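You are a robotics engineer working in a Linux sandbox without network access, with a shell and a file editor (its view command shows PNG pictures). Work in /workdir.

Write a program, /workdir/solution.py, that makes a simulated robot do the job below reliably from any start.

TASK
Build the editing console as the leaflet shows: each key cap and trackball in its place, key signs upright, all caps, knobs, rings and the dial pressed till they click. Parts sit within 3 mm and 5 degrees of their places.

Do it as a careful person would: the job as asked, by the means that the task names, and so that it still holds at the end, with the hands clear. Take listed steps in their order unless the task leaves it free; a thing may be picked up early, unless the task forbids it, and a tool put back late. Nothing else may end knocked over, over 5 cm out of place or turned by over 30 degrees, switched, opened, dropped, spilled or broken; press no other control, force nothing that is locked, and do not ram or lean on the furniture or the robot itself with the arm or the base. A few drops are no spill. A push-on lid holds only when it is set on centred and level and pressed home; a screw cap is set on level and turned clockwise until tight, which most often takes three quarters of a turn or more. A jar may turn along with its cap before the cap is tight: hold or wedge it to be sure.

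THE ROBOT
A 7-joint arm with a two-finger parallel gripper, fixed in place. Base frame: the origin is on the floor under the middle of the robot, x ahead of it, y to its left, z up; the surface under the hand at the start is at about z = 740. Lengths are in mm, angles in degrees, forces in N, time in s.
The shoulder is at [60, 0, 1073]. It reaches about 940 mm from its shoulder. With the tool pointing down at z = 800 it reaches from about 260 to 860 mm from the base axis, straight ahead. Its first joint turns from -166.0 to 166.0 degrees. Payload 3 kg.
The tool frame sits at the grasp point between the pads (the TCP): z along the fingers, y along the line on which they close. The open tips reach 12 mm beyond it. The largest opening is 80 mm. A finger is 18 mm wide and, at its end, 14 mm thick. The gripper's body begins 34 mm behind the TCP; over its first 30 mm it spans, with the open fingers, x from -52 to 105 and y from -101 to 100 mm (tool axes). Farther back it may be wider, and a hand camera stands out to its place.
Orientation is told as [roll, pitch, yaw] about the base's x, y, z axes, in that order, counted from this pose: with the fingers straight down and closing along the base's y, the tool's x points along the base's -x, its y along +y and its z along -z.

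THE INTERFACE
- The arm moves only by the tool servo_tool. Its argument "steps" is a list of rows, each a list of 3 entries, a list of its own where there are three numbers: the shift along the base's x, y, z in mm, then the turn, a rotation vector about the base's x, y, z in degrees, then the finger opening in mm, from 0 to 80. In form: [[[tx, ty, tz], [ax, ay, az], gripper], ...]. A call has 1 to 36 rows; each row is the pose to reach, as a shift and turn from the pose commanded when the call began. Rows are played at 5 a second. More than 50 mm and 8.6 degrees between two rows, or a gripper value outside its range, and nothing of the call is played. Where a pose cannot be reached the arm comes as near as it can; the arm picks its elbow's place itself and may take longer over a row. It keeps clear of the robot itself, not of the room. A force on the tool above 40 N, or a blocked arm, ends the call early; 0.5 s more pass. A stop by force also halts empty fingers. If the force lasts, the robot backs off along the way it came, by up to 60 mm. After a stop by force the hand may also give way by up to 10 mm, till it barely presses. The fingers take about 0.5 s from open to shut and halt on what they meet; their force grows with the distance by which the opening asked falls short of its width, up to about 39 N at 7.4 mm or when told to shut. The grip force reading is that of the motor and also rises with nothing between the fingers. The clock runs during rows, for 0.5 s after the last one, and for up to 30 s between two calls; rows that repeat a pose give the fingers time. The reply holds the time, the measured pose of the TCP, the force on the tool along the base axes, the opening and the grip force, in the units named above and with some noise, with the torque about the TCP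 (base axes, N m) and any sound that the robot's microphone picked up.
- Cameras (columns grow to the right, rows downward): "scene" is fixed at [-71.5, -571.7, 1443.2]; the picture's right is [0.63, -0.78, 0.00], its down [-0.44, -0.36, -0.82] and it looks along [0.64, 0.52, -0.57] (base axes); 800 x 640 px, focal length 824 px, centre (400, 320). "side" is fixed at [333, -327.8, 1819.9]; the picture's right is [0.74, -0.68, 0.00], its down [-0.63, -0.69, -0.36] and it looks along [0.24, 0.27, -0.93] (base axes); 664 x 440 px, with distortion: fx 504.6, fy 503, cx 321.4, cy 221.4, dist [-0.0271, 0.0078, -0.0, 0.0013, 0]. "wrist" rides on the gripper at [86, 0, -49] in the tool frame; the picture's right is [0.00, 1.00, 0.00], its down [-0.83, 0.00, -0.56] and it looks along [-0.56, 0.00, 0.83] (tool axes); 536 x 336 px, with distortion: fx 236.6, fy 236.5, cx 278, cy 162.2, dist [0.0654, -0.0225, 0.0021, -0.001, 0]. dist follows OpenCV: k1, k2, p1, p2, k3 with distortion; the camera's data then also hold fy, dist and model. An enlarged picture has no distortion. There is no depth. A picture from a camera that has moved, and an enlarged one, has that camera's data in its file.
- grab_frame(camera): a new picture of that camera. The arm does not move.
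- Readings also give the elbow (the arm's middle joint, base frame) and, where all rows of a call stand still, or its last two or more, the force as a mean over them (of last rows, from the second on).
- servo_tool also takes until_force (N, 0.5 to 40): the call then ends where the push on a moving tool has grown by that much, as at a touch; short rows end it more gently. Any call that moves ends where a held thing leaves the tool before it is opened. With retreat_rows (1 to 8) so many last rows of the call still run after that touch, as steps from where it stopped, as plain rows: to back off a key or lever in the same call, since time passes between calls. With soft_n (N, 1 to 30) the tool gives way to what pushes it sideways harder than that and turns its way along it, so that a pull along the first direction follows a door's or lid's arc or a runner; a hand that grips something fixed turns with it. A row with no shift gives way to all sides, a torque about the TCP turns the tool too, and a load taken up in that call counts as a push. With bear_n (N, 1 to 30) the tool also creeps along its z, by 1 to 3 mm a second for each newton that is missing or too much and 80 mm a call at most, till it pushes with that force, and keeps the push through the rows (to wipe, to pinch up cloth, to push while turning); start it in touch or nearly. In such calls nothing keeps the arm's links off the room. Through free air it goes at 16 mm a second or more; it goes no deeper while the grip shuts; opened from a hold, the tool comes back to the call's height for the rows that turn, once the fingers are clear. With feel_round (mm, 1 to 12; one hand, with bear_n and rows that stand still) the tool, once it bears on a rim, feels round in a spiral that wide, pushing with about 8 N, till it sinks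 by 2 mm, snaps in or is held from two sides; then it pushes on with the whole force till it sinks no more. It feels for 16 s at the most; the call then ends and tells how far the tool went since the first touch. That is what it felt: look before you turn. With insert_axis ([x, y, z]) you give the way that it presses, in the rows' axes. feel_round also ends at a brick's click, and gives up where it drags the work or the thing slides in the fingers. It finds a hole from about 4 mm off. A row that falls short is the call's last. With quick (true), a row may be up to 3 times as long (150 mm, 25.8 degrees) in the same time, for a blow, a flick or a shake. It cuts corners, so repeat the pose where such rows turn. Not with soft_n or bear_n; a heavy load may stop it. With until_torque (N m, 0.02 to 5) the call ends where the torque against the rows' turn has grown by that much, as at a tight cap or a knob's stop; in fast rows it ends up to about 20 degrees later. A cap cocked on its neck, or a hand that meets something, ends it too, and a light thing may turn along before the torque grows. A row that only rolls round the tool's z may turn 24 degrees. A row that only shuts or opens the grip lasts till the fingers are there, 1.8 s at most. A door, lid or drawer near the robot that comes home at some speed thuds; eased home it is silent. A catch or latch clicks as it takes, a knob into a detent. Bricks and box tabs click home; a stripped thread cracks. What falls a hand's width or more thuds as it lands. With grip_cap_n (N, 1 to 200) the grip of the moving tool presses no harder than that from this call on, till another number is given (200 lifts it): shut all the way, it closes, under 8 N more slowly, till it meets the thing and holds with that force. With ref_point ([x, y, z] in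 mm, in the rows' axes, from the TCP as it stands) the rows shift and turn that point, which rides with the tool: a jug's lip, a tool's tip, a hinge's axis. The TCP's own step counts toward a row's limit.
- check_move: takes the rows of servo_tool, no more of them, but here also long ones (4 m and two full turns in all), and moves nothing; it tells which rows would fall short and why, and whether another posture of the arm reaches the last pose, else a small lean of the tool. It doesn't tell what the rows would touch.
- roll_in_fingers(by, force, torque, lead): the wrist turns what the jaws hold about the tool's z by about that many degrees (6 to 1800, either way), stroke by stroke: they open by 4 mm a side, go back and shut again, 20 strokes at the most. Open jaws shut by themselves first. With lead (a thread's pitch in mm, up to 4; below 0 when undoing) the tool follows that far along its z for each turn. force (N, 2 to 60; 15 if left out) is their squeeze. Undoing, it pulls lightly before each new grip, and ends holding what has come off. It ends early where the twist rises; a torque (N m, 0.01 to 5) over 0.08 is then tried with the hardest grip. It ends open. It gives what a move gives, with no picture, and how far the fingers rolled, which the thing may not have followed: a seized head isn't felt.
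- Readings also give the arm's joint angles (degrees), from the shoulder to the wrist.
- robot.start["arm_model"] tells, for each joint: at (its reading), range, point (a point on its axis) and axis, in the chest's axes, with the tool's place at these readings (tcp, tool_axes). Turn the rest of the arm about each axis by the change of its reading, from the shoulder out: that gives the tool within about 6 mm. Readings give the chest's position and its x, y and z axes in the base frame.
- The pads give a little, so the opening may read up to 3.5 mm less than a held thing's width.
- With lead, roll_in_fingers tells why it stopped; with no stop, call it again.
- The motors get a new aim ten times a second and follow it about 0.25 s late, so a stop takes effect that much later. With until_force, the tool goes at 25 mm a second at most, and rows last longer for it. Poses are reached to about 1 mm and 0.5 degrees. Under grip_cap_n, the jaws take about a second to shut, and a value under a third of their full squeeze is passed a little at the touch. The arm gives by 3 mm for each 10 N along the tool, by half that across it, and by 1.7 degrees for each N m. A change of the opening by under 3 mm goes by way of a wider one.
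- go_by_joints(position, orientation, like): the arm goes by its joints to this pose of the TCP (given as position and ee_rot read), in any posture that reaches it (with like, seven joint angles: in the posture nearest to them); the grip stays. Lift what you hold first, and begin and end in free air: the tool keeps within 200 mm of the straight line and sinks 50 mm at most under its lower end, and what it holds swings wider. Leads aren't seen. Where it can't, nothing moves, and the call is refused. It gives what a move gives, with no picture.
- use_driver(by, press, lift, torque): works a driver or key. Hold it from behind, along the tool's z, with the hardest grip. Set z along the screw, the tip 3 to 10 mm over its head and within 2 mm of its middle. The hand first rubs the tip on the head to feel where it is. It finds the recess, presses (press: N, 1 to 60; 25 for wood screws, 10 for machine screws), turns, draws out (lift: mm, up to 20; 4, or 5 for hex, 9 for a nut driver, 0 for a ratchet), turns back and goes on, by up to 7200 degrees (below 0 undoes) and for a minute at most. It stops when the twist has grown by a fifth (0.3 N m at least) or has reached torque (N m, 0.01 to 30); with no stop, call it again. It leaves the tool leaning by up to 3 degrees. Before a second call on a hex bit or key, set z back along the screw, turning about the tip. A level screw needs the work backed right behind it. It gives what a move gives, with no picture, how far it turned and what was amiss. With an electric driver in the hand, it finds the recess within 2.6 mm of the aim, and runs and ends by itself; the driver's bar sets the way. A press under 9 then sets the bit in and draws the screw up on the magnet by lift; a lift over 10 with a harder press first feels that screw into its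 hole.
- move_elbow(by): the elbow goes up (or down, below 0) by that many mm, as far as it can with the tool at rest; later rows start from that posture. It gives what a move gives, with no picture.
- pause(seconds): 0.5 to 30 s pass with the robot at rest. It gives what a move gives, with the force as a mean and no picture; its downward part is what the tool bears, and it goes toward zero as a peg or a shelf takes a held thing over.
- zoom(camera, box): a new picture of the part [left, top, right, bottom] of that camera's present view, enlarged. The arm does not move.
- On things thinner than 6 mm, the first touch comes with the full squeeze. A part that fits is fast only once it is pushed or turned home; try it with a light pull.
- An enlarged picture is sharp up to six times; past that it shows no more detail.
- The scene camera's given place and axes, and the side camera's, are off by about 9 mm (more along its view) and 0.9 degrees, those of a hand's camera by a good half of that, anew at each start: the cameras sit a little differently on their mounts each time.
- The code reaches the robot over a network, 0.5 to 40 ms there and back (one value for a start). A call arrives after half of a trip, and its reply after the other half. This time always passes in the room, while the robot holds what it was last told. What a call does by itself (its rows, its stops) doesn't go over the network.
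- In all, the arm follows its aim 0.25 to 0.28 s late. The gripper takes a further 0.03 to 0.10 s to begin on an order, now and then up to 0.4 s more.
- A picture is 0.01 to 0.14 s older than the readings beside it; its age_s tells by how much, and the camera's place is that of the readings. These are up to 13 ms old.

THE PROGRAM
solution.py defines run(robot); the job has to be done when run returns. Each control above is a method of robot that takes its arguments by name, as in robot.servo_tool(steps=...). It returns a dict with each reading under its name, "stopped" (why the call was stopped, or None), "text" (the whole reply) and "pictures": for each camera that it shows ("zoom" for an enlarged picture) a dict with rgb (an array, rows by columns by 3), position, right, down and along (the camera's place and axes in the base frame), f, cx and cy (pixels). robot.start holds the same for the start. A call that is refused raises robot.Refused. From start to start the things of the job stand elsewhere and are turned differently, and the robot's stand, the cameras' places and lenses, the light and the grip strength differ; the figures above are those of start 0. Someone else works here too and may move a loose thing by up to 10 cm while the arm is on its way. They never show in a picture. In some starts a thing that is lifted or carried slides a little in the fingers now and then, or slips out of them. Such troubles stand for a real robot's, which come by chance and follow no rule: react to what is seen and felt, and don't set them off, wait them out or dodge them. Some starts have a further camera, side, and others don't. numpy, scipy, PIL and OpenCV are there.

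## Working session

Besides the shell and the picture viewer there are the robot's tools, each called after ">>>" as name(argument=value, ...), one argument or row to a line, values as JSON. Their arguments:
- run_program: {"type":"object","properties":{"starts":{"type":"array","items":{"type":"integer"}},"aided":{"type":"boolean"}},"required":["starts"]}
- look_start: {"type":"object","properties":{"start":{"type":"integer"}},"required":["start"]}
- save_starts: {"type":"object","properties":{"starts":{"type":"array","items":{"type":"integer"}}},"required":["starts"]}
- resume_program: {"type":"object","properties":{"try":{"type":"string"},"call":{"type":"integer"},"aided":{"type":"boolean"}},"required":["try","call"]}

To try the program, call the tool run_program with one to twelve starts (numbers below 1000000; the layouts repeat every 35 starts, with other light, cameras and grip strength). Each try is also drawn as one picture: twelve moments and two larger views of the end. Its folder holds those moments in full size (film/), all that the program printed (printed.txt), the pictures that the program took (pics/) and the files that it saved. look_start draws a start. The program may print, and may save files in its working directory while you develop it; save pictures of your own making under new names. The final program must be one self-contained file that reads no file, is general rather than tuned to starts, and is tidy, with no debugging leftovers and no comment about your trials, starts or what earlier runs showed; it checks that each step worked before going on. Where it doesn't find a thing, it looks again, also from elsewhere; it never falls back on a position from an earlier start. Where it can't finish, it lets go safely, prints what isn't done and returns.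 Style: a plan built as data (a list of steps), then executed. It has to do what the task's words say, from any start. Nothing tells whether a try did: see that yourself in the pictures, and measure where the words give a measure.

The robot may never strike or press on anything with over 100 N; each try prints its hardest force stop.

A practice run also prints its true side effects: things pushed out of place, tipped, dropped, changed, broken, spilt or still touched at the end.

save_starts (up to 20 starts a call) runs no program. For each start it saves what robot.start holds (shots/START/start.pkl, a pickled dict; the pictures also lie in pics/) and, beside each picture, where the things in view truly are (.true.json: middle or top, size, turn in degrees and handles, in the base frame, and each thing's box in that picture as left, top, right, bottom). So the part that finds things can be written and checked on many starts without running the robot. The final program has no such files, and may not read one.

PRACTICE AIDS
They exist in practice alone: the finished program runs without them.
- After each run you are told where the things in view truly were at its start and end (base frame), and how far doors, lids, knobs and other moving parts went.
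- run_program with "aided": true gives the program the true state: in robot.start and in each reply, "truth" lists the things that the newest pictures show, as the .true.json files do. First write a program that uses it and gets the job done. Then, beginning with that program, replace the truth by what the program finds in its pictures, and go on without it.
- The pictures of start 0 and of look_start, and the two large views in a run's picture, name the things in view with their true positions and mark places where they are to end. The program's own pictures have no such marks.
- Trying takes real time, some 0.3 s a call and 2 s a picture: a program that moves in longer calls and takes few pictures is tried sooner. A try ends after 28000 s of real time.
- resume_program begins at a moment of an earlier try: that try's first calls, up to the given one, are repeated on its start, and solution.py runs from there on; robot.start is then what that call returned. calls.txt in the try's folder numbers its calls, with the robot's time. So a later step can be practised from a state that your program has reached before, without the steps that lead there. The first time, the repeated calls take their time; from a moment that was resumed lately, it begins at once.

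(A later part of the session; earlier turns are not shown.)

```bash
                return self.view(place + 0.8 * radius * CUBE)
        raise Trouble("the camera cannot get a view of the place")

    def look_twice(self, place, radius):
        first = self.look(place, radius, lambda direction: 0.3 * abs(angle_between(direction, UP) - 38.0))
        return [first, self.look(place, radius, lambda direction: 0.05 * angle_between(direction, UP)
                                 + 0.5 * max(0.0, 48.0 - angle_between(direction, first.eye - place)))]

    def survey(self, area):
        """Looks at a rectangle of the bench from two sides and brings the list of parts in it up to date."""
        x0, x1, y0, y1 = area
        middle = np.array(((x0 + x1) / 2, (y0 + y1) / 2, 15.0))
        views = []
        for side in sorted((-135.0, 135.0), key=lambda y: abs(middle[1] + y - self.arm.pose[1, 3])):
            eye = np.array((0.8 * middle[0] - 100.0, 0.95 * middle[1] + side, 390.0))
            outward = unit((eye - self.arm.shoulder) * (1, 1, 0))
            for shift in sorted(range(-300, 301, 20), key=abs):
                pitch = 24.0 - heading((380.0, middle[0] - eye[0] - shift * outward[0]))
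                tool = self.camera.tool_pose(eye + shift * outward, tool_rotation(0.0, (0.0, pitch, 0.0)))
                if self.arm.spare_reach(tool) > 10.0 and self.travel(tool, 80.0):
                    views.append(self.view(grid((x0 - 28.0, x1 + 28.0), (y0 - 28.0, y1 + 28.0), 15.0)))
                    break
        if len(views) < 2:
            return
        spotted = list(spot_parts(views, area, Obstacles([part for part in self.parts if part.fitted])))
        DEBUG("survey", area, len(spotted), KEEP("survey", area, views))
        kept = [part for part in self.parts if part.fitted or not within(area, part.place)
                or (part.name and min(support(part.shape, part.pose, view) for view in views) > 0.3)]
        self.parts = []
        for thing in sorted(kept + spotted, reverse=True, key=lambda t: (t.fitted, bool(t.name), credit(t))):
            if thing.fitted or not any(overlap(thing, other) for other in self.parts):
                self.parts.append(thing)

    def examine(self, thing):
        """Looks closely at a supposed part. Returns the part that is there, named and measured, or None."""
        reach = thing.shape.span + 12.0
        views = self.look_twice(thing.place, reach)
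        self.parts.remove(thing)
        obstacles = Obstacles([part for part in self.parts if part.name and not overlap(part, thing)])
        part = pin_down(thing, views, obstacles)
        DEBUG("examine", SAY(thing), "->", SAY(part), KEEP("examine", thing, views))
        if part is None or part.support < 0.35:
            return None
        axis = part.pose[:3, 2]
        for face in (axis, -axis):
            if identify(part, views) or face[2] < -0.6:
                continue
            views.append(self.look(part.place, reach, lambda direction: 0.6 * angle_between(direction, face)))
            part = pin_down(part, views, obstacles) or part
        sure = identify(part, views)
        DEBUG("is", SAY(part), sure, len(views), KEEP("identify", part, views))
        if not (sure or abs(part.pose[2, 2]) < 0.6 or part.support > 0.7) or part.misfits[part.name] > 3.0:
            return None
        self.parts = [other for other in self.parts if other.fitted or not overlap(part, other)] + [part]
        self.last_seen[part.name] = part.place
        return part

    def find(self, name):
        """The loose part of this name, freshly measured. Where it is not in sight, the bench is searched again."""
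        areas = MAIN_AREAS + OUTER_AREAS
        while True:
            suspects = [part for part in self.parts
                        if not part.fitted and part.name in ("", name) and part.misfits.get(name, 9.0) < 3.0]
            if suspects:
                part = self.examine(max(suspects, key=lambda t: bool(t.name) + credit(t) - 0.2 * t.misfits[name]))
                if part and part.name == name:
                    return part
            elif areas:
                near = self.last_seen.get(name)
                areas.sort(key=lambda area: area in MAIN_AREAS if near is None else
                           length(near[:2] - np.clip(near[:2], area[::2], area[1::2])))
                self.survey(areas.pop(0))
            else:
                raise Missing(f"the {name} was not found")


E
python3 - <<'E'
p='/workdir/src/a_base.py'; s=open(p).read()
s=s.replace("import itertools\n","import heapq\nimport itertools\n")
s=s.replace('''def wrapped(''','''def angle_between(one, other):
    return np.degrees(np.arccos(np.clip(unit(one) @ unit(other), -1.0, 1.0)))


def wrapped(''')
s=s.replace('''
# ---------------------------------------------------------------- geometry''','''

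# ---------------------------------------------------------------- the plan

@dataclass(frozen=True)
class Step:
    part: str
    place: tuple  # where the part's middle belongs
    push: float  # the force with which it is pressed home; 0 for a part that is only laid in


PLAN = [
    *(Step(f"{colour} cap", (*stem, 47.2), 15.0) for colour, stem in zip(KEY_COLOURS, STEMS)),
    *(Step("knob", (*shaft, 48.4), 20.0) for shaft in KNOB_SHAFTS),
    *(Step(f"{shade} ball", (*socket, 43.8), 0.0) for shade, socket in zip(("black", "grey", "white"), SOCKETS)),
    *(Step("ball ring", (*socket, 44.5), 15.0) for socket in SOCKETS),
    Step("shuttle ring", (*JOG_SHAFT, 44.1), 15.0),
    Step("dial", (*JOG_SHAFT, 53.8), 21.0),
]

# ---------------------------------------------------------------- geometry''')
open(p,'w').write(s)
p='/workdir/src/b_arm.py'; s=open(p).read()
s=s.replace('''class Arm:''','''class Missing(Trouble):
    """A search of the whole bench did not turn up a part."""


class Arm:''')
open(p,'w').write(s)
E
cat >> devlog.py <<'E'
KEPT = []
def pack(v): return dict(rgb=v.rgb.astype(np.uint8),f=v.focal[0],fy=v.focal[1],cx=v.centre[0]+.5,cy=v.centre[1]+.5,dist=v.dist,pose=v.pose,screens=v.screens[:2])
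def KEEP(kind, what, views):
    if isinstance(what, Thing): what = (PART_SHAPES.index(what.shape), what.pose, what.name)
    for v in views:
        if not hasattr(v, 'packed'): v.packed = pack(v)
    KEPT.append((NCALL[0], kind, what, [v.packed for v in views])); return f'#{len(KEPT) - 1}'
def SAY(t):
    if t is None: return 'None'
    best = min(t.misfits, key=t.misfits.get) if t.misfits else ''
    return f"<{t.name or best + '?'} {t.place.round(1)} tilt {angle_between(t.pose[:3, 2], UP):.0f} yaw {heading(t.pose[:, 0]):.0f} s={t.support:.2f} c={t.misfits.get(t.name or best, 0):.1f}>"
E
sed -i "s/open('log.txt', 'w').write('\\\\n'.join(LOG) + '\\\\n'); print('real', round(time.time() - s.t0))/open('log.txt', 'w').write('\\\\n'.join(LOG) + '\\\\n'); pickle.dump(KEPT, open('kept.pkl', 'wb')); print('real', round(time.time() - s.t0), 'cpu', round(time.process_time()))/" devlog.py
cat > t_look.py <<'E'
def run(robot):
    robot=Tap(robot); cv2.setNumThreads(1)
    try:
        arm=Arm(robot); cam=HandCamera(arm); find_console(arm,cam); KEPT.append((0,'frame',(arm.frame,cam.mount),[]))
        sc=Scout(arm,cam)
        for a in MAIN_AREAS: sc.survey(a)
        for p in sc.parts: DEBUG('spotted',SAY(p))
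        print(len(sc.parts),'spotted')
        for st in PLAN:
            try: p=sc.find(st.part); p.fitted=True; DEBUG('FOUND',SAY(p),KEEP('found',p,[]))
            except Trouble as e: print(e)
    finally: robot.done()
E
grep -n "def done" -A2 devlog.py; python3 build.py t_look.py; python3 - <<'E'
from dv import *
F=pickle.load(open('faces.pkl','rb'))
for n,f in F.items():
    if n=='purple': continue
    face=[cv2.GaussianBlur(cv2.resize(np.sqrt(np.float32(f)).mean(-1),(80,80),interpolation=cv2.INTER_AREA),(0,0),.7)[4:-4,4:-4]]
    r=sorted([(round(float(mark_likeness(face,m+' cap',k)),2),m,k) for m in KEY_COLOURS for k in range(4)])[::-1]
    print(n,r[:4],[x[0] for x in r if x[1]==n],mark_likeness(face,HOLE))
d=pickle.load(open('runs/007_start31/survey.pkl','rb')); t=time.time()
for (x,y),ps in d['tiles'].items():
    for f in spot_parts([V(p) for p in ps],(x-90,x+90,y-140,y+140),BARE_BENCH):
        if f.shape is DIAL: print(SAY(f))
print(time.time()-t)
E
```

```text
22:    def done(s):
23-        open('log.txt', 'w').write('\n'.join(LOG) + '\n'); pickle.dump(KEPT, open('kept.pkl', 'wb')); print('real', round(time.time() - s.t0), 'cpu', round(time.process_time()))
24-KEPT = []
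green [(0.92, 'green', 0), (0.68, 'green', 2), (0.58, 'teal', 2), (0.55, 'teal', 0)] [0.92, 0.68, 0.35, 0.34] -0.422853
red [(0.96, 'red', 0), (0.67, 'red', 2), (0.5, 'teal', 0), (0.5, 'purple', 0)] [0.96, 0.67, 0.11, 0.09] -0.26819822
yellow [(0.87, 'yellow', 0), (0.51, 'yellow', 2), (0.44, 'orange', 0), (0.42, 'orange', 2)] [0.87, 0.51, 0.15, 0.13] 0.3417834
blue [(0.91, 'blue', 0), (0.67, 'purple', 2), (0.67, 'blue', 2), (0.66, 'purple', 0)] [0.91, 0.67, 0.01, -0.01] -0.26460487
brown [(0.99, 'brown', 0), (0.76, 'brown', 2), (0.73, 'teal', 0), (0.68, 'teal', 2)] [0.99, 0.76, 0.19, 0.17] -0.27990586
orange [(0.99, 'orange', 0), (0.73, 'pink', 0), (0.65, 'pink', 2), (0.64, 'orange', 2)] [0.99, 0.64, 0.39, 0.39] 0.6136963
white [(0.98, 'white', 0), (0.74, 'white', 3), (0.73, 'white', 1), (0.72, 'pink', 0)] [0.98, 0.74, 0.73, 0.66] 0.8363013
teal [(1.0, 'teal', 0), (0.74, 'brown', 0), (0.68, 'brown', 2), (0.65, 'teal', 2)] [1.0, 0.65, 0.36, 0.36] -0.47622952
pink [(0.99, 'pink', 0), (0.74, 'pink', 2), (0.74, 'orange', 0), (0.68, 'white', 0)] [0.99, 0.74, 0.23, 0.21] 0.4909278
<dial? [-194.  -188.    12.7] tilt 3 yaw -0 s=0.46 c=0.8>
<dial? [-193.5 -187.2   11.5] tilt 4 yaw 1 s=0.44 c=0.8>
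22.68098211288452
```

```bash
cd /workdir && ls && wc -l src/*.py && cat src/a_base.py src/b_arm.py
```

```text
ana.py
ba.py
base.py
build.py
c2.py
devlog.py
dv.py
faces.pkl
frames.pkl
lib.py
m2.py
m3.py
meas.py
mont.py
pics
runs
s1.py
shots
solution.py
spots.pkl
src
start0
t_common.py
t_e1.py
t_e2.py
t_e3.py
t_look.py
t_meas.py
t_survey.py
v
  136 src/a_base.py
  118 src/b_arm.py
  164 src/c_view.py
  164 src/d_console.py
  116 src/e_shapes.py
   97 src/f_fit.py
   78 src/g_bench.py
  107 src/h_looks.py
  126 src/i_search.py
  189 src/j_hand.py
  134 src/k_eyes.py
 1429 total
"""Builds the editing console: key caps, knobs, trackballs, ball rings, shuttle ring and dial.

All planning is done in the bench frame: its origin lies on the table under the middle of the console,
x points from the console's front to its back, y to its left and z up. Lengths are in mm, angles in degrees.
A pose is a 4 x 4 matrix.
"""
import heapq
import itertools
from dataclasses import dataclass, field
from functools import cache, cached_property

import cv2
import numpy as np
from scipy.ndimage import gaussian_filter1d
from scipy.optimize import least_squares
from scipy.spatial.transform import Rotation

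# ---------------------------------------------------------------- the kit

TABLE_HEIGHT = 740.0
BOARD_TOP = 9.0
PANEL_TOP = 37.1
BOARD = (-110.0, 180.0, -349.0, 349.0)
NEXT_BOARD = (-110.0, 180.0, 381.0, 1100.0)
CONSOLE = (-95.0, 95.0, -160.0, 160.0)
KEY_COLOURS = ("green", "red", "yellow", "blue", "purple", "brown", "orange", "white", "teal", "pink")
STEMS = np.array([(x, y) for x in (71.0, 29.0) for y in (135.0, 99.0, 63.0, 27.0, -9.0)])
KNOB_SHAFTS = ((50.0, -60.0), (50.0, -120.0))
SOCKETS = ((-48.0, 117.0), (-48.0, 43.0), (-48.0, -31.0))
JOG_SHAFT = (-48.0, -114.0)
COLOUR_BARS = np.c_[STEMS - (14.75, 0.0), np.full(10, PANEL_TOP)]


# ---------------------------------------------------------------- the plan

@dataclass(frozen=True)
class Step:
    part: str
    place: tuple  # where the part's middle belongs
    push: float  # the force with which it is pressed home; 0 for a part that is only laid in


PLAN = [
    *(Step(f"{colour} cap", (*stem, 47.2), 15.0) for colour, stem in zip(KEY_COLOURS, STEMS)),
    *(Step("knob", (*shaft, 48.4), 20.0) for shaft in KNOB_SHAFTS),
    *(Step(f"{shade} ball", (*socket, 43.8), 0.0) for shade, socket in zip(("black", "grey", "white"), SOCKETS)),
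    *(Step("ball ring", (*socket, 44.5), 15.0) for socket in SOCKETS),
    Step("shuttle ring", (*JOG_SHAFT, 44.1), 15.0),
    Step("dial", (*JOG_SHAFT, 53.8), 21.0),
]

# ---------------------------------------------------------------- geometry

UP = np.array([0.0, 0.0, 1.0])
TOOL_DOWN = np.diag([-1.0, 1.0, -1.0])


def turn(vector):
    """The rotation matrix of a rotation vector."""
    return cv2.Rodrigues(np.radians(np.asarray(vector, float)))[0]


def turn_z(angle):
    return turn((0.0, 0.0, angle))


def turn_vector(rotation):
    return Rotation.from_matrix(rotation).as_rotvec(degrees=True)


def pose_of(position=(0.0, 0.0, 0.0), rotation=np.eye(3)):
    pose = np.eye(4)
    pose[:3, :3], pose[:3, 3] = rotation, position
    return pose


def inverse(pose):
    return pose_of(-pose[:3, :3].T @ pose[:3, 3], pose[:3, :3].T)


def apply(pose, points):
    return np.asarray(points, float) @ pose[:3, :3].T + pose[:3, 3]


def shifted(pose, shift):
    return pose_of(pose[:3, 3] + shift, pose[:3, :3])


def length(vectors):
    return np.sqrt(np.sum(np.square(vectors), axis=-1))


def unit(vectors):
    return np.asarray(vectors, float) / (length(vectors)[..., None] + 1e-12)


def heading(vector):
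    return np.degrees(np.arctan2(vector[1], vector[0]))


def angle_between(one, other):
    return np.degrees(np.arccos(np.clip(unit(one) @ unit(other), -1.0, 1.0)))


def wrapped(angle, lowest=-180.0):
    return (angle - lowest) % 360.0 + lowest


def lean_of(axis):
    """The level rotation vector that turns the vertical into this axis."""
    angle = np.degrees(np.arccos(np.clip(axis[2], -1.0, 1.0)))
    return angle * unit((-axis[1], axis[0] + 1e-9, 0.0))


def lean_and_yaw(rotation):
    """Splits a tool orientation into turn(lean) @ turn_z(yaw) @ TOOL_DOWN."""
    lean = lean_of(-rotation[:, 2])
    return lean, heading(-turn(-lean) @ rotation[:, 0])


def tool_rotation(yaw, lean=(0.0, 0.0, 0.0)):
    return turn(lean) @ turn_z(yaw) @ TOOL_DOWN


def grid(xs, ys, z):
    """Points of a level plane, indexed by x and y."""
    x, y = np.meshgrid(xs, ys, indexing="ij")
    return np.stack([x, y, np.broadcast_to(z, x.shape)], axis=-1)


def within(rectangle, points, margin=0.0):
    x0, x1, y0, y1 = rectangle[:4]
    x, y = points[..., 0], points[..., 1]
    return (x > x0 - margin) & (x < x1 + margin) & (y > y0 - margin) & (y < y1 + margin)


# ---------------------------------------------------------------- the arm

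class Trouble(Exception):
    """Something did not go as planned; the step may be tried again."""


class Missing(Trouble):
    """A search of the whole bench did not turn up a part."""


class Arm:
    """Moves the tool between poses of the working frame."""

    ROW_SHIFT, ROW_TURN, ROWS = 46.0, 8.2, 36
    WRIST_REACH = 712.0
    ROLL_RANGE = (-108.0, 198.0)

    def __init__(self, robot):
        self.robot = robot
        self.reply = robot.start
        self.frame = pose_of((0.0, 0.0, TABLE_HEIGHT))
        self.base_shoulder = np.add(robot.start["chest position"], robot.start["arm_model"]["point"][0])
        self.opening = 80.0
        self.heard = ""

    @property
    def base_pose(self):
        rotation = Rotation.from_euler("xyz", self.reply["ee_rot"], degrees=True).as_matrix()
        return pose_of(self.reply["position"], rotation @ TOOL_DOWN)

    @property
    def pose(self):
        return inverse(self.frame) @ self.base_pose

    @property
    def shoulder(self):
        return apply(inverse(self.frame), self.base_shoulder)

    def yaw_of(self, pose):
        """The tool's yaw, counted so that the last joint passes no stop between any two such values."""
        return wrapped(lean_and_yaw(pose[:3, :3])[1], heading(pose[:3, 3] - self.shoulder) - 135.0)

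    def spare_reach(self, pose):
        """By how much the arm could stretch further at this pose; below 0 if it cannot take the pose."""
        span = apply(pose, (0.0, 0.0, -207.0)) - self.shoulder
        local = span @ pose[:3, :3]
        roll = wrapped(-heading((-local[0], local[1])), -135.0)
        nearest = 230.0 + 190.0 * max(0.0, unit(span[:2]) @ pose[:2, 2])
        if not self.ROLL_RANGE[0] < roll < self.ROLL_RANGE[1] or length(span[:2]) < nearest:
            return -100.0
        return self.WRIST_REACH - np.hypot(length(local[:2]) - 88.0, local[2])

    def between(self, start, end, stride=ROW_SHIFT):
        """Poses from one pose to another, a row apart."""
        leans = [lean_and_yaw(pose[:3, :3])[0] for pose in (start, end)]
        yaws = [self.yaw_of(pose) for pose in (start, end)]
        shift = end[:3, 3] - start[:3, 3]
        for count in itertools.count(max(1, int(np.ceil(length(shift) / stride)),
                                         int(abs(yaws[1] - yaws[0]) / self.ROW_TURN))):
            poses = [pose_of(start[:3, 3] + t * shift,
                             tool_rotation((1 - t) * yaws[0] + t * yaws[1], (1 - t) * leans[0] + t * leans[1]))
                     for t in np.linspace(0.0, 1.0, count + 1)]
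            turns = turn_vector(np.array([b[:3, :3] @ a[:3, :3].T for a, b in zip(poses, poses[1:])]))
            if length(turns).max() <= self.ROW_TURN:
                return poses[1:]

    def through(self, waypoints, stride=ROW_SHIFT):
        waypoints = [self.pose, *waypoints]
        return [pose for a, b in zip(waypoints, waypoints[1:]) for pose in self.between(a, b, stride)]

    def rows(self, poses, origin):
        """The poses as shifts and turns from the origin; the turns run on smoothly past half a turn."""
        axes = self.frame[:3, :3]
        rows, swing = [], np.zeros(3)
        for pose in poses:
            short = turn_vector(pose[:3, :3] @ origin[:3, :3].T)
            long = short - 360.0 * unit(short)
            swing = short if length(short - swing) <= length(long - swing) else long
            rows.append([(axes @ (pose[:3, 3] - origin[:3, 3])).tolist(), (axes @ swing).tolist(), float(self.opening)])
        return rows

    def reaches(self, poses):
        """Whether the joints can follow these poses."""
        every = -(-len(poses) // self.ROWS)
        rows = self.rows(poses, self.pose)[::-every][::-1]
        return "would fall short" not in self.robot.check_move(steps=rows)["text"]

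    def send(self, rows, **options):
        self.reply = self.robot.servo_tool(steps=rows, **options)
        self.heard += f" {self.reply.get('heard', '')}"
        return self.reply["stopped"]

    def play(self, poses, **options):
        """Plays the poses as rows. Returns why the arm stopped early, or None."""
        origin = self.pose
        while poses:
            rows = self.rows(poses[:self.ROWS], origin)
            count = int(np.argmax([length(row[1]) > 170.0 for row in rows])) or len(rows)
            if stopped := self.send(rows[:count], **options):
                return stopped
            origin, poses = poses[count - 1], poses[count:]
        return None

    def move(self, *waypoints, stride=ROW_SHIFT):
        """Goes through free air."""
        poses = self.through(waypoints, stride)
        if stopped := self.play(poses + poses[-1:]):
            raise Trouble(f"the arm was {stopped}")

    def feel(self, *waypoints, force, stride=3.5):
        """Goes slowly and halts at a push of this force. Returns whether it halted."""
        return self.play(self.through(waypoints, stride), until_force=force) is not None

    def grip(self, opening):
        self.opening = opening
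        self.send(self.rows([self.pose], self.pose))
```

```bash
cd /workdir && cat src/c_view.py src/d_console.py
```

```text
# ---------------------------------------------------------------- pictures

def camera_pose(picture):
    u, _, vt = np.linalg.svd(np.array([picture["right"], picture["down"], picture["along"]], float).T)
    return pose_of(picture["position"], u @ vt)


def sample(image, pixels):
    """The image's values at an array of pixel positions."""
    pixels = np.asarray(pixels, np.float32)
    flat = pixels.reshape(-1, pixels.shape[-2], 2)
    values = cv2.remap(image, flat, None, cv2.INTER_LINEAR, borderMode=cv2.BORDER_REPLICATE)
    return values.reshape(pixels.shape[:-1] + image.shape[2:])


class View:
    """A picture with the pose of its camera."""

    DIRECTIONS = 12

    def __init__(self, picture, pose, screens=()):
        self.rgb = np.asarray(picture["rgb"], np.float32)
        self.pose, self.eye = pose, pose[:3, 3]
        self.focal = np.array([picture["f"], picture.get("fy", picture["f"])])
        self.centre = np.array([picture["cx"], picture["cy"]]) - 0.5
        self.dist = picture.get("dist")
        self.size = np.array(self.rgb.shape[1::-1])
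        self.screens = screens

    def project(self, points):
        local = (np.asarray(points, float) - self.eye) @ self.pose[:3, :3]
        flat = local[..., :2] / np.maximum(local[..., 2:], 1e-3)
        if self.dist is not None:
            k1, k2, p1, p2 = self.dist[:4]
            x, y = np.moveaxis(np.clip(flat, -3.0, 3.0), -1, 0)
            r2 = np.minimum(x * x + y * y, 2.5)
            gain = 1 + k1 * r2 + k2 * r2 * r2
            flat = np.stack([x * gain + 2 * p1 * x * y + p2 * (r2 + 2 * x * x),
                             y * gain + 2 * p2 * x * y + p1 * (r2 + 2 * y * y)], axis=-1)
        return flat * self.focal + self.centre

    def inside(self, pixels, margin=1.0):
        return np.all((pixels >= margin) & (pixels <= self.size - 1 - margin), axis=-1)

    def shows(self, points, margin=1.0):
        return self.inside(self.project(points), margin)

    def colours(self, points):
        return sample(self.rgb, self.project(points))

    def scale(self, point):
        """Pixels per mm at this point."""
        return self.focal[0] / max((point - self.eye) @ self.pose[:3, 2], 1.0)

    def hides(self, points):
        """Which of the points lie behind one of the screens, boxes given by their pose and half size."""
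        hidden = np.zeros(points.shape[:-1], bool)
        for pose, half in self.screens:
            eye = apply(inverse(pose), self.eye)
            rays = (points - self.eye) @ pose[:3, :3] + 1e-9
            low, high = (-half - eye) / rays, (half - eye) / rays
            enter, leave = np.minimum(low, high).max(axis=-1), np.maximum(low, high).min(axis=-1)
            hidden |= (enter < leave) & (enter > 0.0) & (enter < 1.0)
        return hidden

    @cached_property
    def edge_tensor(self):
        """The products xx, xy and yy of the picture's gradients, summed over brightness and colour."""
        red, green, blue = cv2.split(cv2.GaussianBlur(self.rgb, (0, 0), 0.8))
        level = cv2.GaussianBlur(self.rgb.mean(axis=-1), (0, 0), 4.0) + 25.0
        tensor = 0.0
        for channel in ((red + green + blue) / 3, 0.8 * (red - green), 0.8 * ((red + green) / 2 - blue)):
            x, y = (cv2.Scharr(channel, cv2.CV_32F, *order) / (32 * level) for order in ((1, 0), (0, 1)))
            tensor = tensor + np.dstack([x * x, x * y, y * y])
        return tensor

    @cached_property
    def edge_floor(self):
        """The squared gradient below which there is only grain or shading."""
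        return 3.0 * np.percentile(self.edge_tensor[::3, ::3, ::2].sum(axis=-1), 35) + 0.006 ** 2

    def edges_across(self, tensor, nx, ny):
        """The strength of edges that have this normal, and how clear they are (0 to 1)."""
        xx, xy, yy = np.moveaxis(tensor, -1, 0)
        across = np.maximum(xx * nx * nx + 2 * xy * nx * ny + yy * ny * ny, 0.0)
        along = np.maximum(xx + yy - across, 0.0)
        return np.sqrt(across), across / (across + 5 * along + self.edge_floor)

    @cached_property
    def edge_layers(self):
        """For each direction of the normal, how clear an edge lies at or next to each pixel."""
        layers = []
        for nx, ny, _ in circle(np.arange(self.DIRECTIONS) * np.pi / self.DIRECTIONS).tolist():
            strength, clarity = self.edges_across(self.edge_tensor, nx, ny)
            step = np.rint((ny, nx)).astype(int)
            crest = strength >= np.maximum(np.roll(strength, step, (0, 1)), np.roll(strength, -step, (0, 1)))
            layers.append(cv2.GaussianBlur(cv2.dilate(np.float32(clarity * crest), None), (0, 0), 0.6))
        return np.array(layers)

    def busyness(self, points):
        """How many of the points lie on edges, not counting those of one prevailing direction."""
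        x, y = np.clip(np.rint(self.project(points).reshape(-1, 2)), 0, self.size - 1).astype(int).T
        return np.median((self.edge_layers[:, y, x] > 0.55).reshape(4, -1).sum(axis=1))

    def reduced(self, factor):
        size = np.rint(self.size * min(factor, 1.0)).astype(int)
        (f, fy), (cx, cy) = np.array([self.focal, self.centre + 0.5]) * size / self.size
        rgb = cv2.resize(self.rgb, size.tolist(), interpolation=cv2.INTER_AREA)
        return View({"rgb": rgb, "f": f, "fy": fy, "cx": cx, "cy": cy, "dist": self.dist}, self.pose, self.screens)


class HandCamera:
    """Takes pictures with the wrist camera and corrects the camera poses that come with them."""

    def __init__(self, arm):
        self.arm = arm
        self.whole = arm.robot.start["pictures"].get("wrist") or self.picture()
        self.given_mount = inverse(arm.base_pose) @ camera_pose(self.whole)
        self.base_shift, self.base_turn = np.zeros(3), np.eye(3)
        self.correction = np.eye(4)

    @property
    def mount(self):
        """The camera's pose in the tool frame."""
        return self.given_mount @ self.correction

    def picture(self, points=None):
        """The whole picture, or an enlarged one that covers the points."""
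        if points is None:
            return self.arm.robot.grab_frame(camera="wrist")["pictures"]["wrist"]
        view = View(self.whole, self.arm.pose @ self.mount)
        pixels = np.clip(view.project(np.reshape(points, (-1, 3))), 0, view.size)
        half = np.maximum(np.ptp(pixels, axis=0) / 2, view.size / 12)
        middle = np.clip((pixels.min(axis=0) + pixels.max(axis=0)) / 2, half, view.size - half)
        box = [int(round(edge)) for edge in (*(middle - half), *(middle + half))]
        return self.arm.robot.zoom(camera="wrist", box=box)["pictures"]["zoom"]

    def given_pose(self, picture):
        """The picture's camera pose, brought into line with the arm's readings."""
        pose = camera_pose(picture)
        return inverse(self.arm.frame) @ pose_of(pose[:3, 3] + self.base_shift, self.base_turn @ pose[:3, :3])

    def view(self, points=None, screens=()):
        picture = self.picture(points)
        return View(picture, self.given_pose(picture) @ self.correction, screens)

    def tool_pose(self, eye, rotation):
        """The tool pose of this orientation that has the camera at the eye."""
        return pose_of(eye - rotation @ self.mount[:3, 3], rotation)

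    def match_readings(self, pictures, base_poses):
        """Finds the steady offsets between the camera poses in the pictures and the tool poses read with them."""
        def misfit(x):
            mount = self.given_mount @ pose_of(x[:3], turn(x[3:6]))
            pairs = [(camera_pose(picture), tool @ mount) for picture, tool in zip(pictures, base_poses)]
            return np.ravel([(given[:3, 3] + x[6:9] - read[:3, 3],
                              3.0 * turn_vector(turn(x[9:]) @ given[:3, :3] @ read[:3, :3].T))
                             for given, read in pairs])

        x = least_squares(misfit, np.zeros(12)).x
        self.given_mount = self.given_mount @ pose_of(x[:3], turn(x[3:6]))
        self.base_shift, self.base_turn = x[6:9], turn(x[9:])


# ---------------------------------------------------------------- finding the console

CALIBRATION_VIEWS = (  # the camera's place, the tool's yaw and its lean
    ((40, 63, 270), 0, (0, 25, 0)), ((-40, 210, 220), 0, (0, 0, 0)), ((-30, 150, 200), -65, (-20, 0, 0)),
    ((-110, 63, 175), 0, (0, -22, 0)), ((-50, 63, 170), 0, (0, 8, 0)), ((-70, -110, 220), 0, (0, 0, 0)),
    ((-30, -90, 170), 0, (28, 0, 0)), ((0, -100, 200), 75, (0, 0, 0)), ((110, 20, 215), 150, (0, 0, 0)))


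def match_board(view, shoulder):
    """Looks for the dark console on its wooden board. Returns the likeness and the bench frame."""
    cell = 6.0
    steps = np.arange(-1350.0, 1350.0, cell)
    plane = grid(shoulder[0] + steps, shoulder[1] + steps, (BOARD_TOP + PANEL_TOP) / 2)
    seen = view.shows(plane).astype(np.float32)[..., None]
    log = np.log(view.colours(plane) + 10.0)
    looks = np.stack([log.mean(axis=-1), 1.5 * (log[..., 0] - log[..., 2])], axis=-1) * seen
    around = cv2.blur(looks, (61, 61)) / (cv2.blur(seen, (61, 61))[..., None] + 1e-3)
    looks = np.clip(looks - around, -0.6, 0.6) * seen
    square = grid(*[np.arange(-72, 73) * cell] * 2, 0.0)
    outward = plane[..., :2] - shoulder[:2]
    best = (-1.0, np.eye(4))
    for yaw in range(0, 360, 4):
        local = square @ turn_z(yaw)
        console = within(CONSOLE, local)
        wood = within(BOARD, local) & ~console
        table = within(BOARD, local, 30.0) & ~within(BOARD, local)
        console, wood, table = (area.astype(np.float32) / area.sum() for area in (console, wood, table))
        likeness = (cv2.filter2D(looks[..., 0], -1, wood - console)
                    + cv2.filter2D(looks[..., 1], -1, 2 * wood - console - table)) / 3
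        likeness[(unit(outward) @ turn_z(yaw)[:2, 0] < 0.3) | (length(outward) > 850.0)] = -1.0
        at = np.unravel_index(likeness.argmax(), likeness.shape)
        if likeness[at] > best[0]:
            best = (likeness[at], pose_of((*plane[at][:2], 0.0), turn_z(yaw)))
    return best


def match_bars(view, reach, yaws=(0.0,)):
    """Looks for the ten colour bars near their expected place. Returns their contrast and their offset, a pose."""
    cell = 0.5
    count = int(2 * reach / cell) + 1
    corner = COLOUR_BARS.min(axis=0)[:2] - reach - 15.0
    axes = [np.arange(low, high + reach + 15.0, cell) for low, high in zip(corner, COLOUR_BARS.max(axis=0))]
    best = (-np.inf, np.eye(4))
    for yaw in yaws:
        plane = grid(*axes, PANEL_TOP) @ turn_z(yaw).T
        strip = cv2.blur(np.log(view.colours(plane).max(axis=-1) + 10.0), (34, 5))
        contrast = strip - np.maximum(np.roll(strip, 8, axis=0), np.roll(strip, -8, axis=0))
        contrast = np.minimum(contrast, 2 * strip - np.roll(strip, 18, axis=1) - np.roll(strip, -18, axis=1))
        contrast *= cv2.erode(view.shows(plane).astype(np.uint8), np.ones((21, 41), np.uint8))
        starts = np.rint((COLOUR_BARS[:, :2] - reach - corner) / cell).astype(int)
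        total = np.mean([np.sqrt(np.maximum(contrast[i:i + count, j:j + count], 0.0)) for i, j in starts], axis=0)
        at = np.unravel_index(total.argmax(), total.shape)
        if total[at] > best[0]:
            best = (total[at], pose_of(rotation=turn_z(yaw)) @ pose_of((*(np.array(at) * cell - reach), 0.0)))
    return best


def bar_pixel(view, frame, middle):
    """Where the picture shows the middle of a colour bar, or None."""
    for across, half, half_along, reach in ((1, 9.1, 0.6, 6.5), (0, 2.0, 7.0, 1.8), (1, 9.1, 0.8, 1.4)):
        steps = np.arange(-reach, reach, 0.05)
        edges = []
        for side in (-half, half):
            patch = grid(side + steps, np.linspace(-half_along, half_along, 15), 0.0)
            points = apply(frame, middle + (patch[..., [1, 0, 2]] if across else patch))
            if not view.shows(points).all():
                return None
            profile = gaussian_filter1d(view.colours(points).mean(axis=1), 4.0, axis=0, order=1, mode="nearest")
            slope = length(profile)
            weight = np.maximum(slope - 0.6 * slope.max(), 0.0)
            if slope.max() < 0.4 or weight[0] > 0 or weight[-1] > 0:
                return None
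            edges.append(side + weight @ steps / weight.sum())
        if abs(edges[1] - edges[0] - 2 * half) > 0.4 + 0.15 * half:
            return None
        middle = middle + np.mean(edges) * np.eye(3)[across]
    return view.project(apply(frame, middle))


def adjust(camera, sightings):
    """The camera correction and the console's offset that best explain the sighted bars, and the error in pixels."""
    spread = np.array([10.0, 10.0, 15.0, 1.0, 1.0, 1.0, 30.0, 30.0, 5.0, 3.0])
    given = [camera.given_pose(picture) for picture, _, _ in sightings]

    def poses(x):
        return pose_of(x[:3], turn(x[3:6])), pose_of(x[6:9], turn_z(x[9]))

    def misfit(x):
        correction, offset = poses(x)
        errors = [0.3 * x / spread]
        for pose, (picture, bars, pixels) in zip(given, sightings):
            local = apply(inverse(pose @ correction) @ offset, bars)
            centre = np.array([picture["cx"], picture["cy"]]) - 0.5
            errors.append(np.ravel(local[:, :2] / local[:, 2:] * picture["f"] + centre - pixels))
        return np.concatenate(errors)

    fit = least_squares(misfit, least_squares(misfit, np.zeros(10)).x, loss="cauchy", f_scale=0.3)
    DEBUG("calibration", fit.x.round(2), np.median(np.abs(fit.fun)).round(3), [len(s[1]) for s in sightings])
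    return *poses(fit.x), np.median(np.abs(fit.fun))


def calibrate(arm, camera):
    """Finds the exact bench frame and the camera's seat on its mount from several views of the colour bars."""
    sightings, readings, offset = [], [], np.eye(4)
    cover = np.concatenate([COLOUR_BARS + (x, y, 0.0) for x in (-14.0, 14.0) for y in (-22.0, 22.0)])
    for eye, yaw, lean in CALIBRATION_VIEWS:
        pose = camera.tool_pose(np.array(eye, float), tool_rotation(yaw, lean))
        if arm.spare_reach(pose) < 0:
            continue
        arm.move(pose)
        picture = camera.picture(apply(offset, cover))
        view = View(picture, inverse(offset) @ camera.given_pose(picture) @ camera.correction)
        slip = match_bars(view, 16.0)[1]
        pixels = [(bar, bar_pixel(view, slip, bar)) for bar in COLOUR_BARS]
        pixels = [(bar, pixel) for bar, pixel in pixels if pixel is not None]
        if len(pixels) >= 4:
            sightings.append((picture, *map(np.array, zip(*pixels))))
            readings.append(arm.base_pose)
            camera.correction, offset, _ = adjust(camera, sightings)
    if len(sightings) >= 6:
        camera.match_readings([picture for picture, _, _ in sightings], readings)
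        camera.correction, offset, error = adjust(camera, sightings)
        DEBUG("kept", pickle.dump((sightings, readings, arm.frame, [camera.given_pose(s[0]) for s in sightings]), open("calib.pkl", "wb")))
        if error < 0.5:
            arm.frame = arm.frame @ offset
            return True
    camera.correction = np.eye(4)
    return False


def console_guesses(arm, camera):
    """Yields likely bench frames: from the first pictures, then from new ones taken from other places."""
    home = arm.base_pose
    pictures = list(arm.robot.start["pictures"].values())
    table = pose_of((0.0, 0.0, TABLE_HEIGHT))
    for swing in (None, 0.0, 30.0, -30.0, 60.0, -60.0):
        if swing is not None:
            arm.frame = table
            bearing = heading(home[:3, 3]) + swing
            arm.move(pose_of(turn_z(bearing) @ (480.0, 0.0, 380.0), tool_rotation(bearing)))
            pictures = [camera.picture(), arm.robot.grab_frame(camera="scene")["pictures"]["scene"]]
        matches = [match_board(View(picture, inverse(table) @ camera_pose(picture)), arm.base_shoulder)
                   for picture in pictures]
        for likeness, frame in sorted(matches, key=lambda match: -match[0]):
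            DEBUG("board", likeness, frame[:2, 3], heading(frame[:, 0]))
            if likeness > 0.28:
                yield table @ frame


def find_console(arm, camera):
    """Makes the bench frame the arm's working frame."""
    for frame in console_guesses(arm, camera):
        arm.frame = frame
        arm.move(camera.tool_pose(COLOUR_BARS.mean(axis=0) + (-127.0, 0.0, 315.0), tool_rotation(0.0)))
        contrast, offset = match_bars(camera.view(grid((-60.0, 130.0), (-90.0, 215.0), PANEL_TOP)),
                                      60.0, np.arange(-8.0, 8.1, 1.0))
        DEBUG("bars", contrast, offset[:2, 3], heading(offset[:, 0]))
        if contrast > 0.5:
            arm.frame = frame @ offset
            if calibrate(arm, camera):
                return
    raise Trouble("the console was not found")
```

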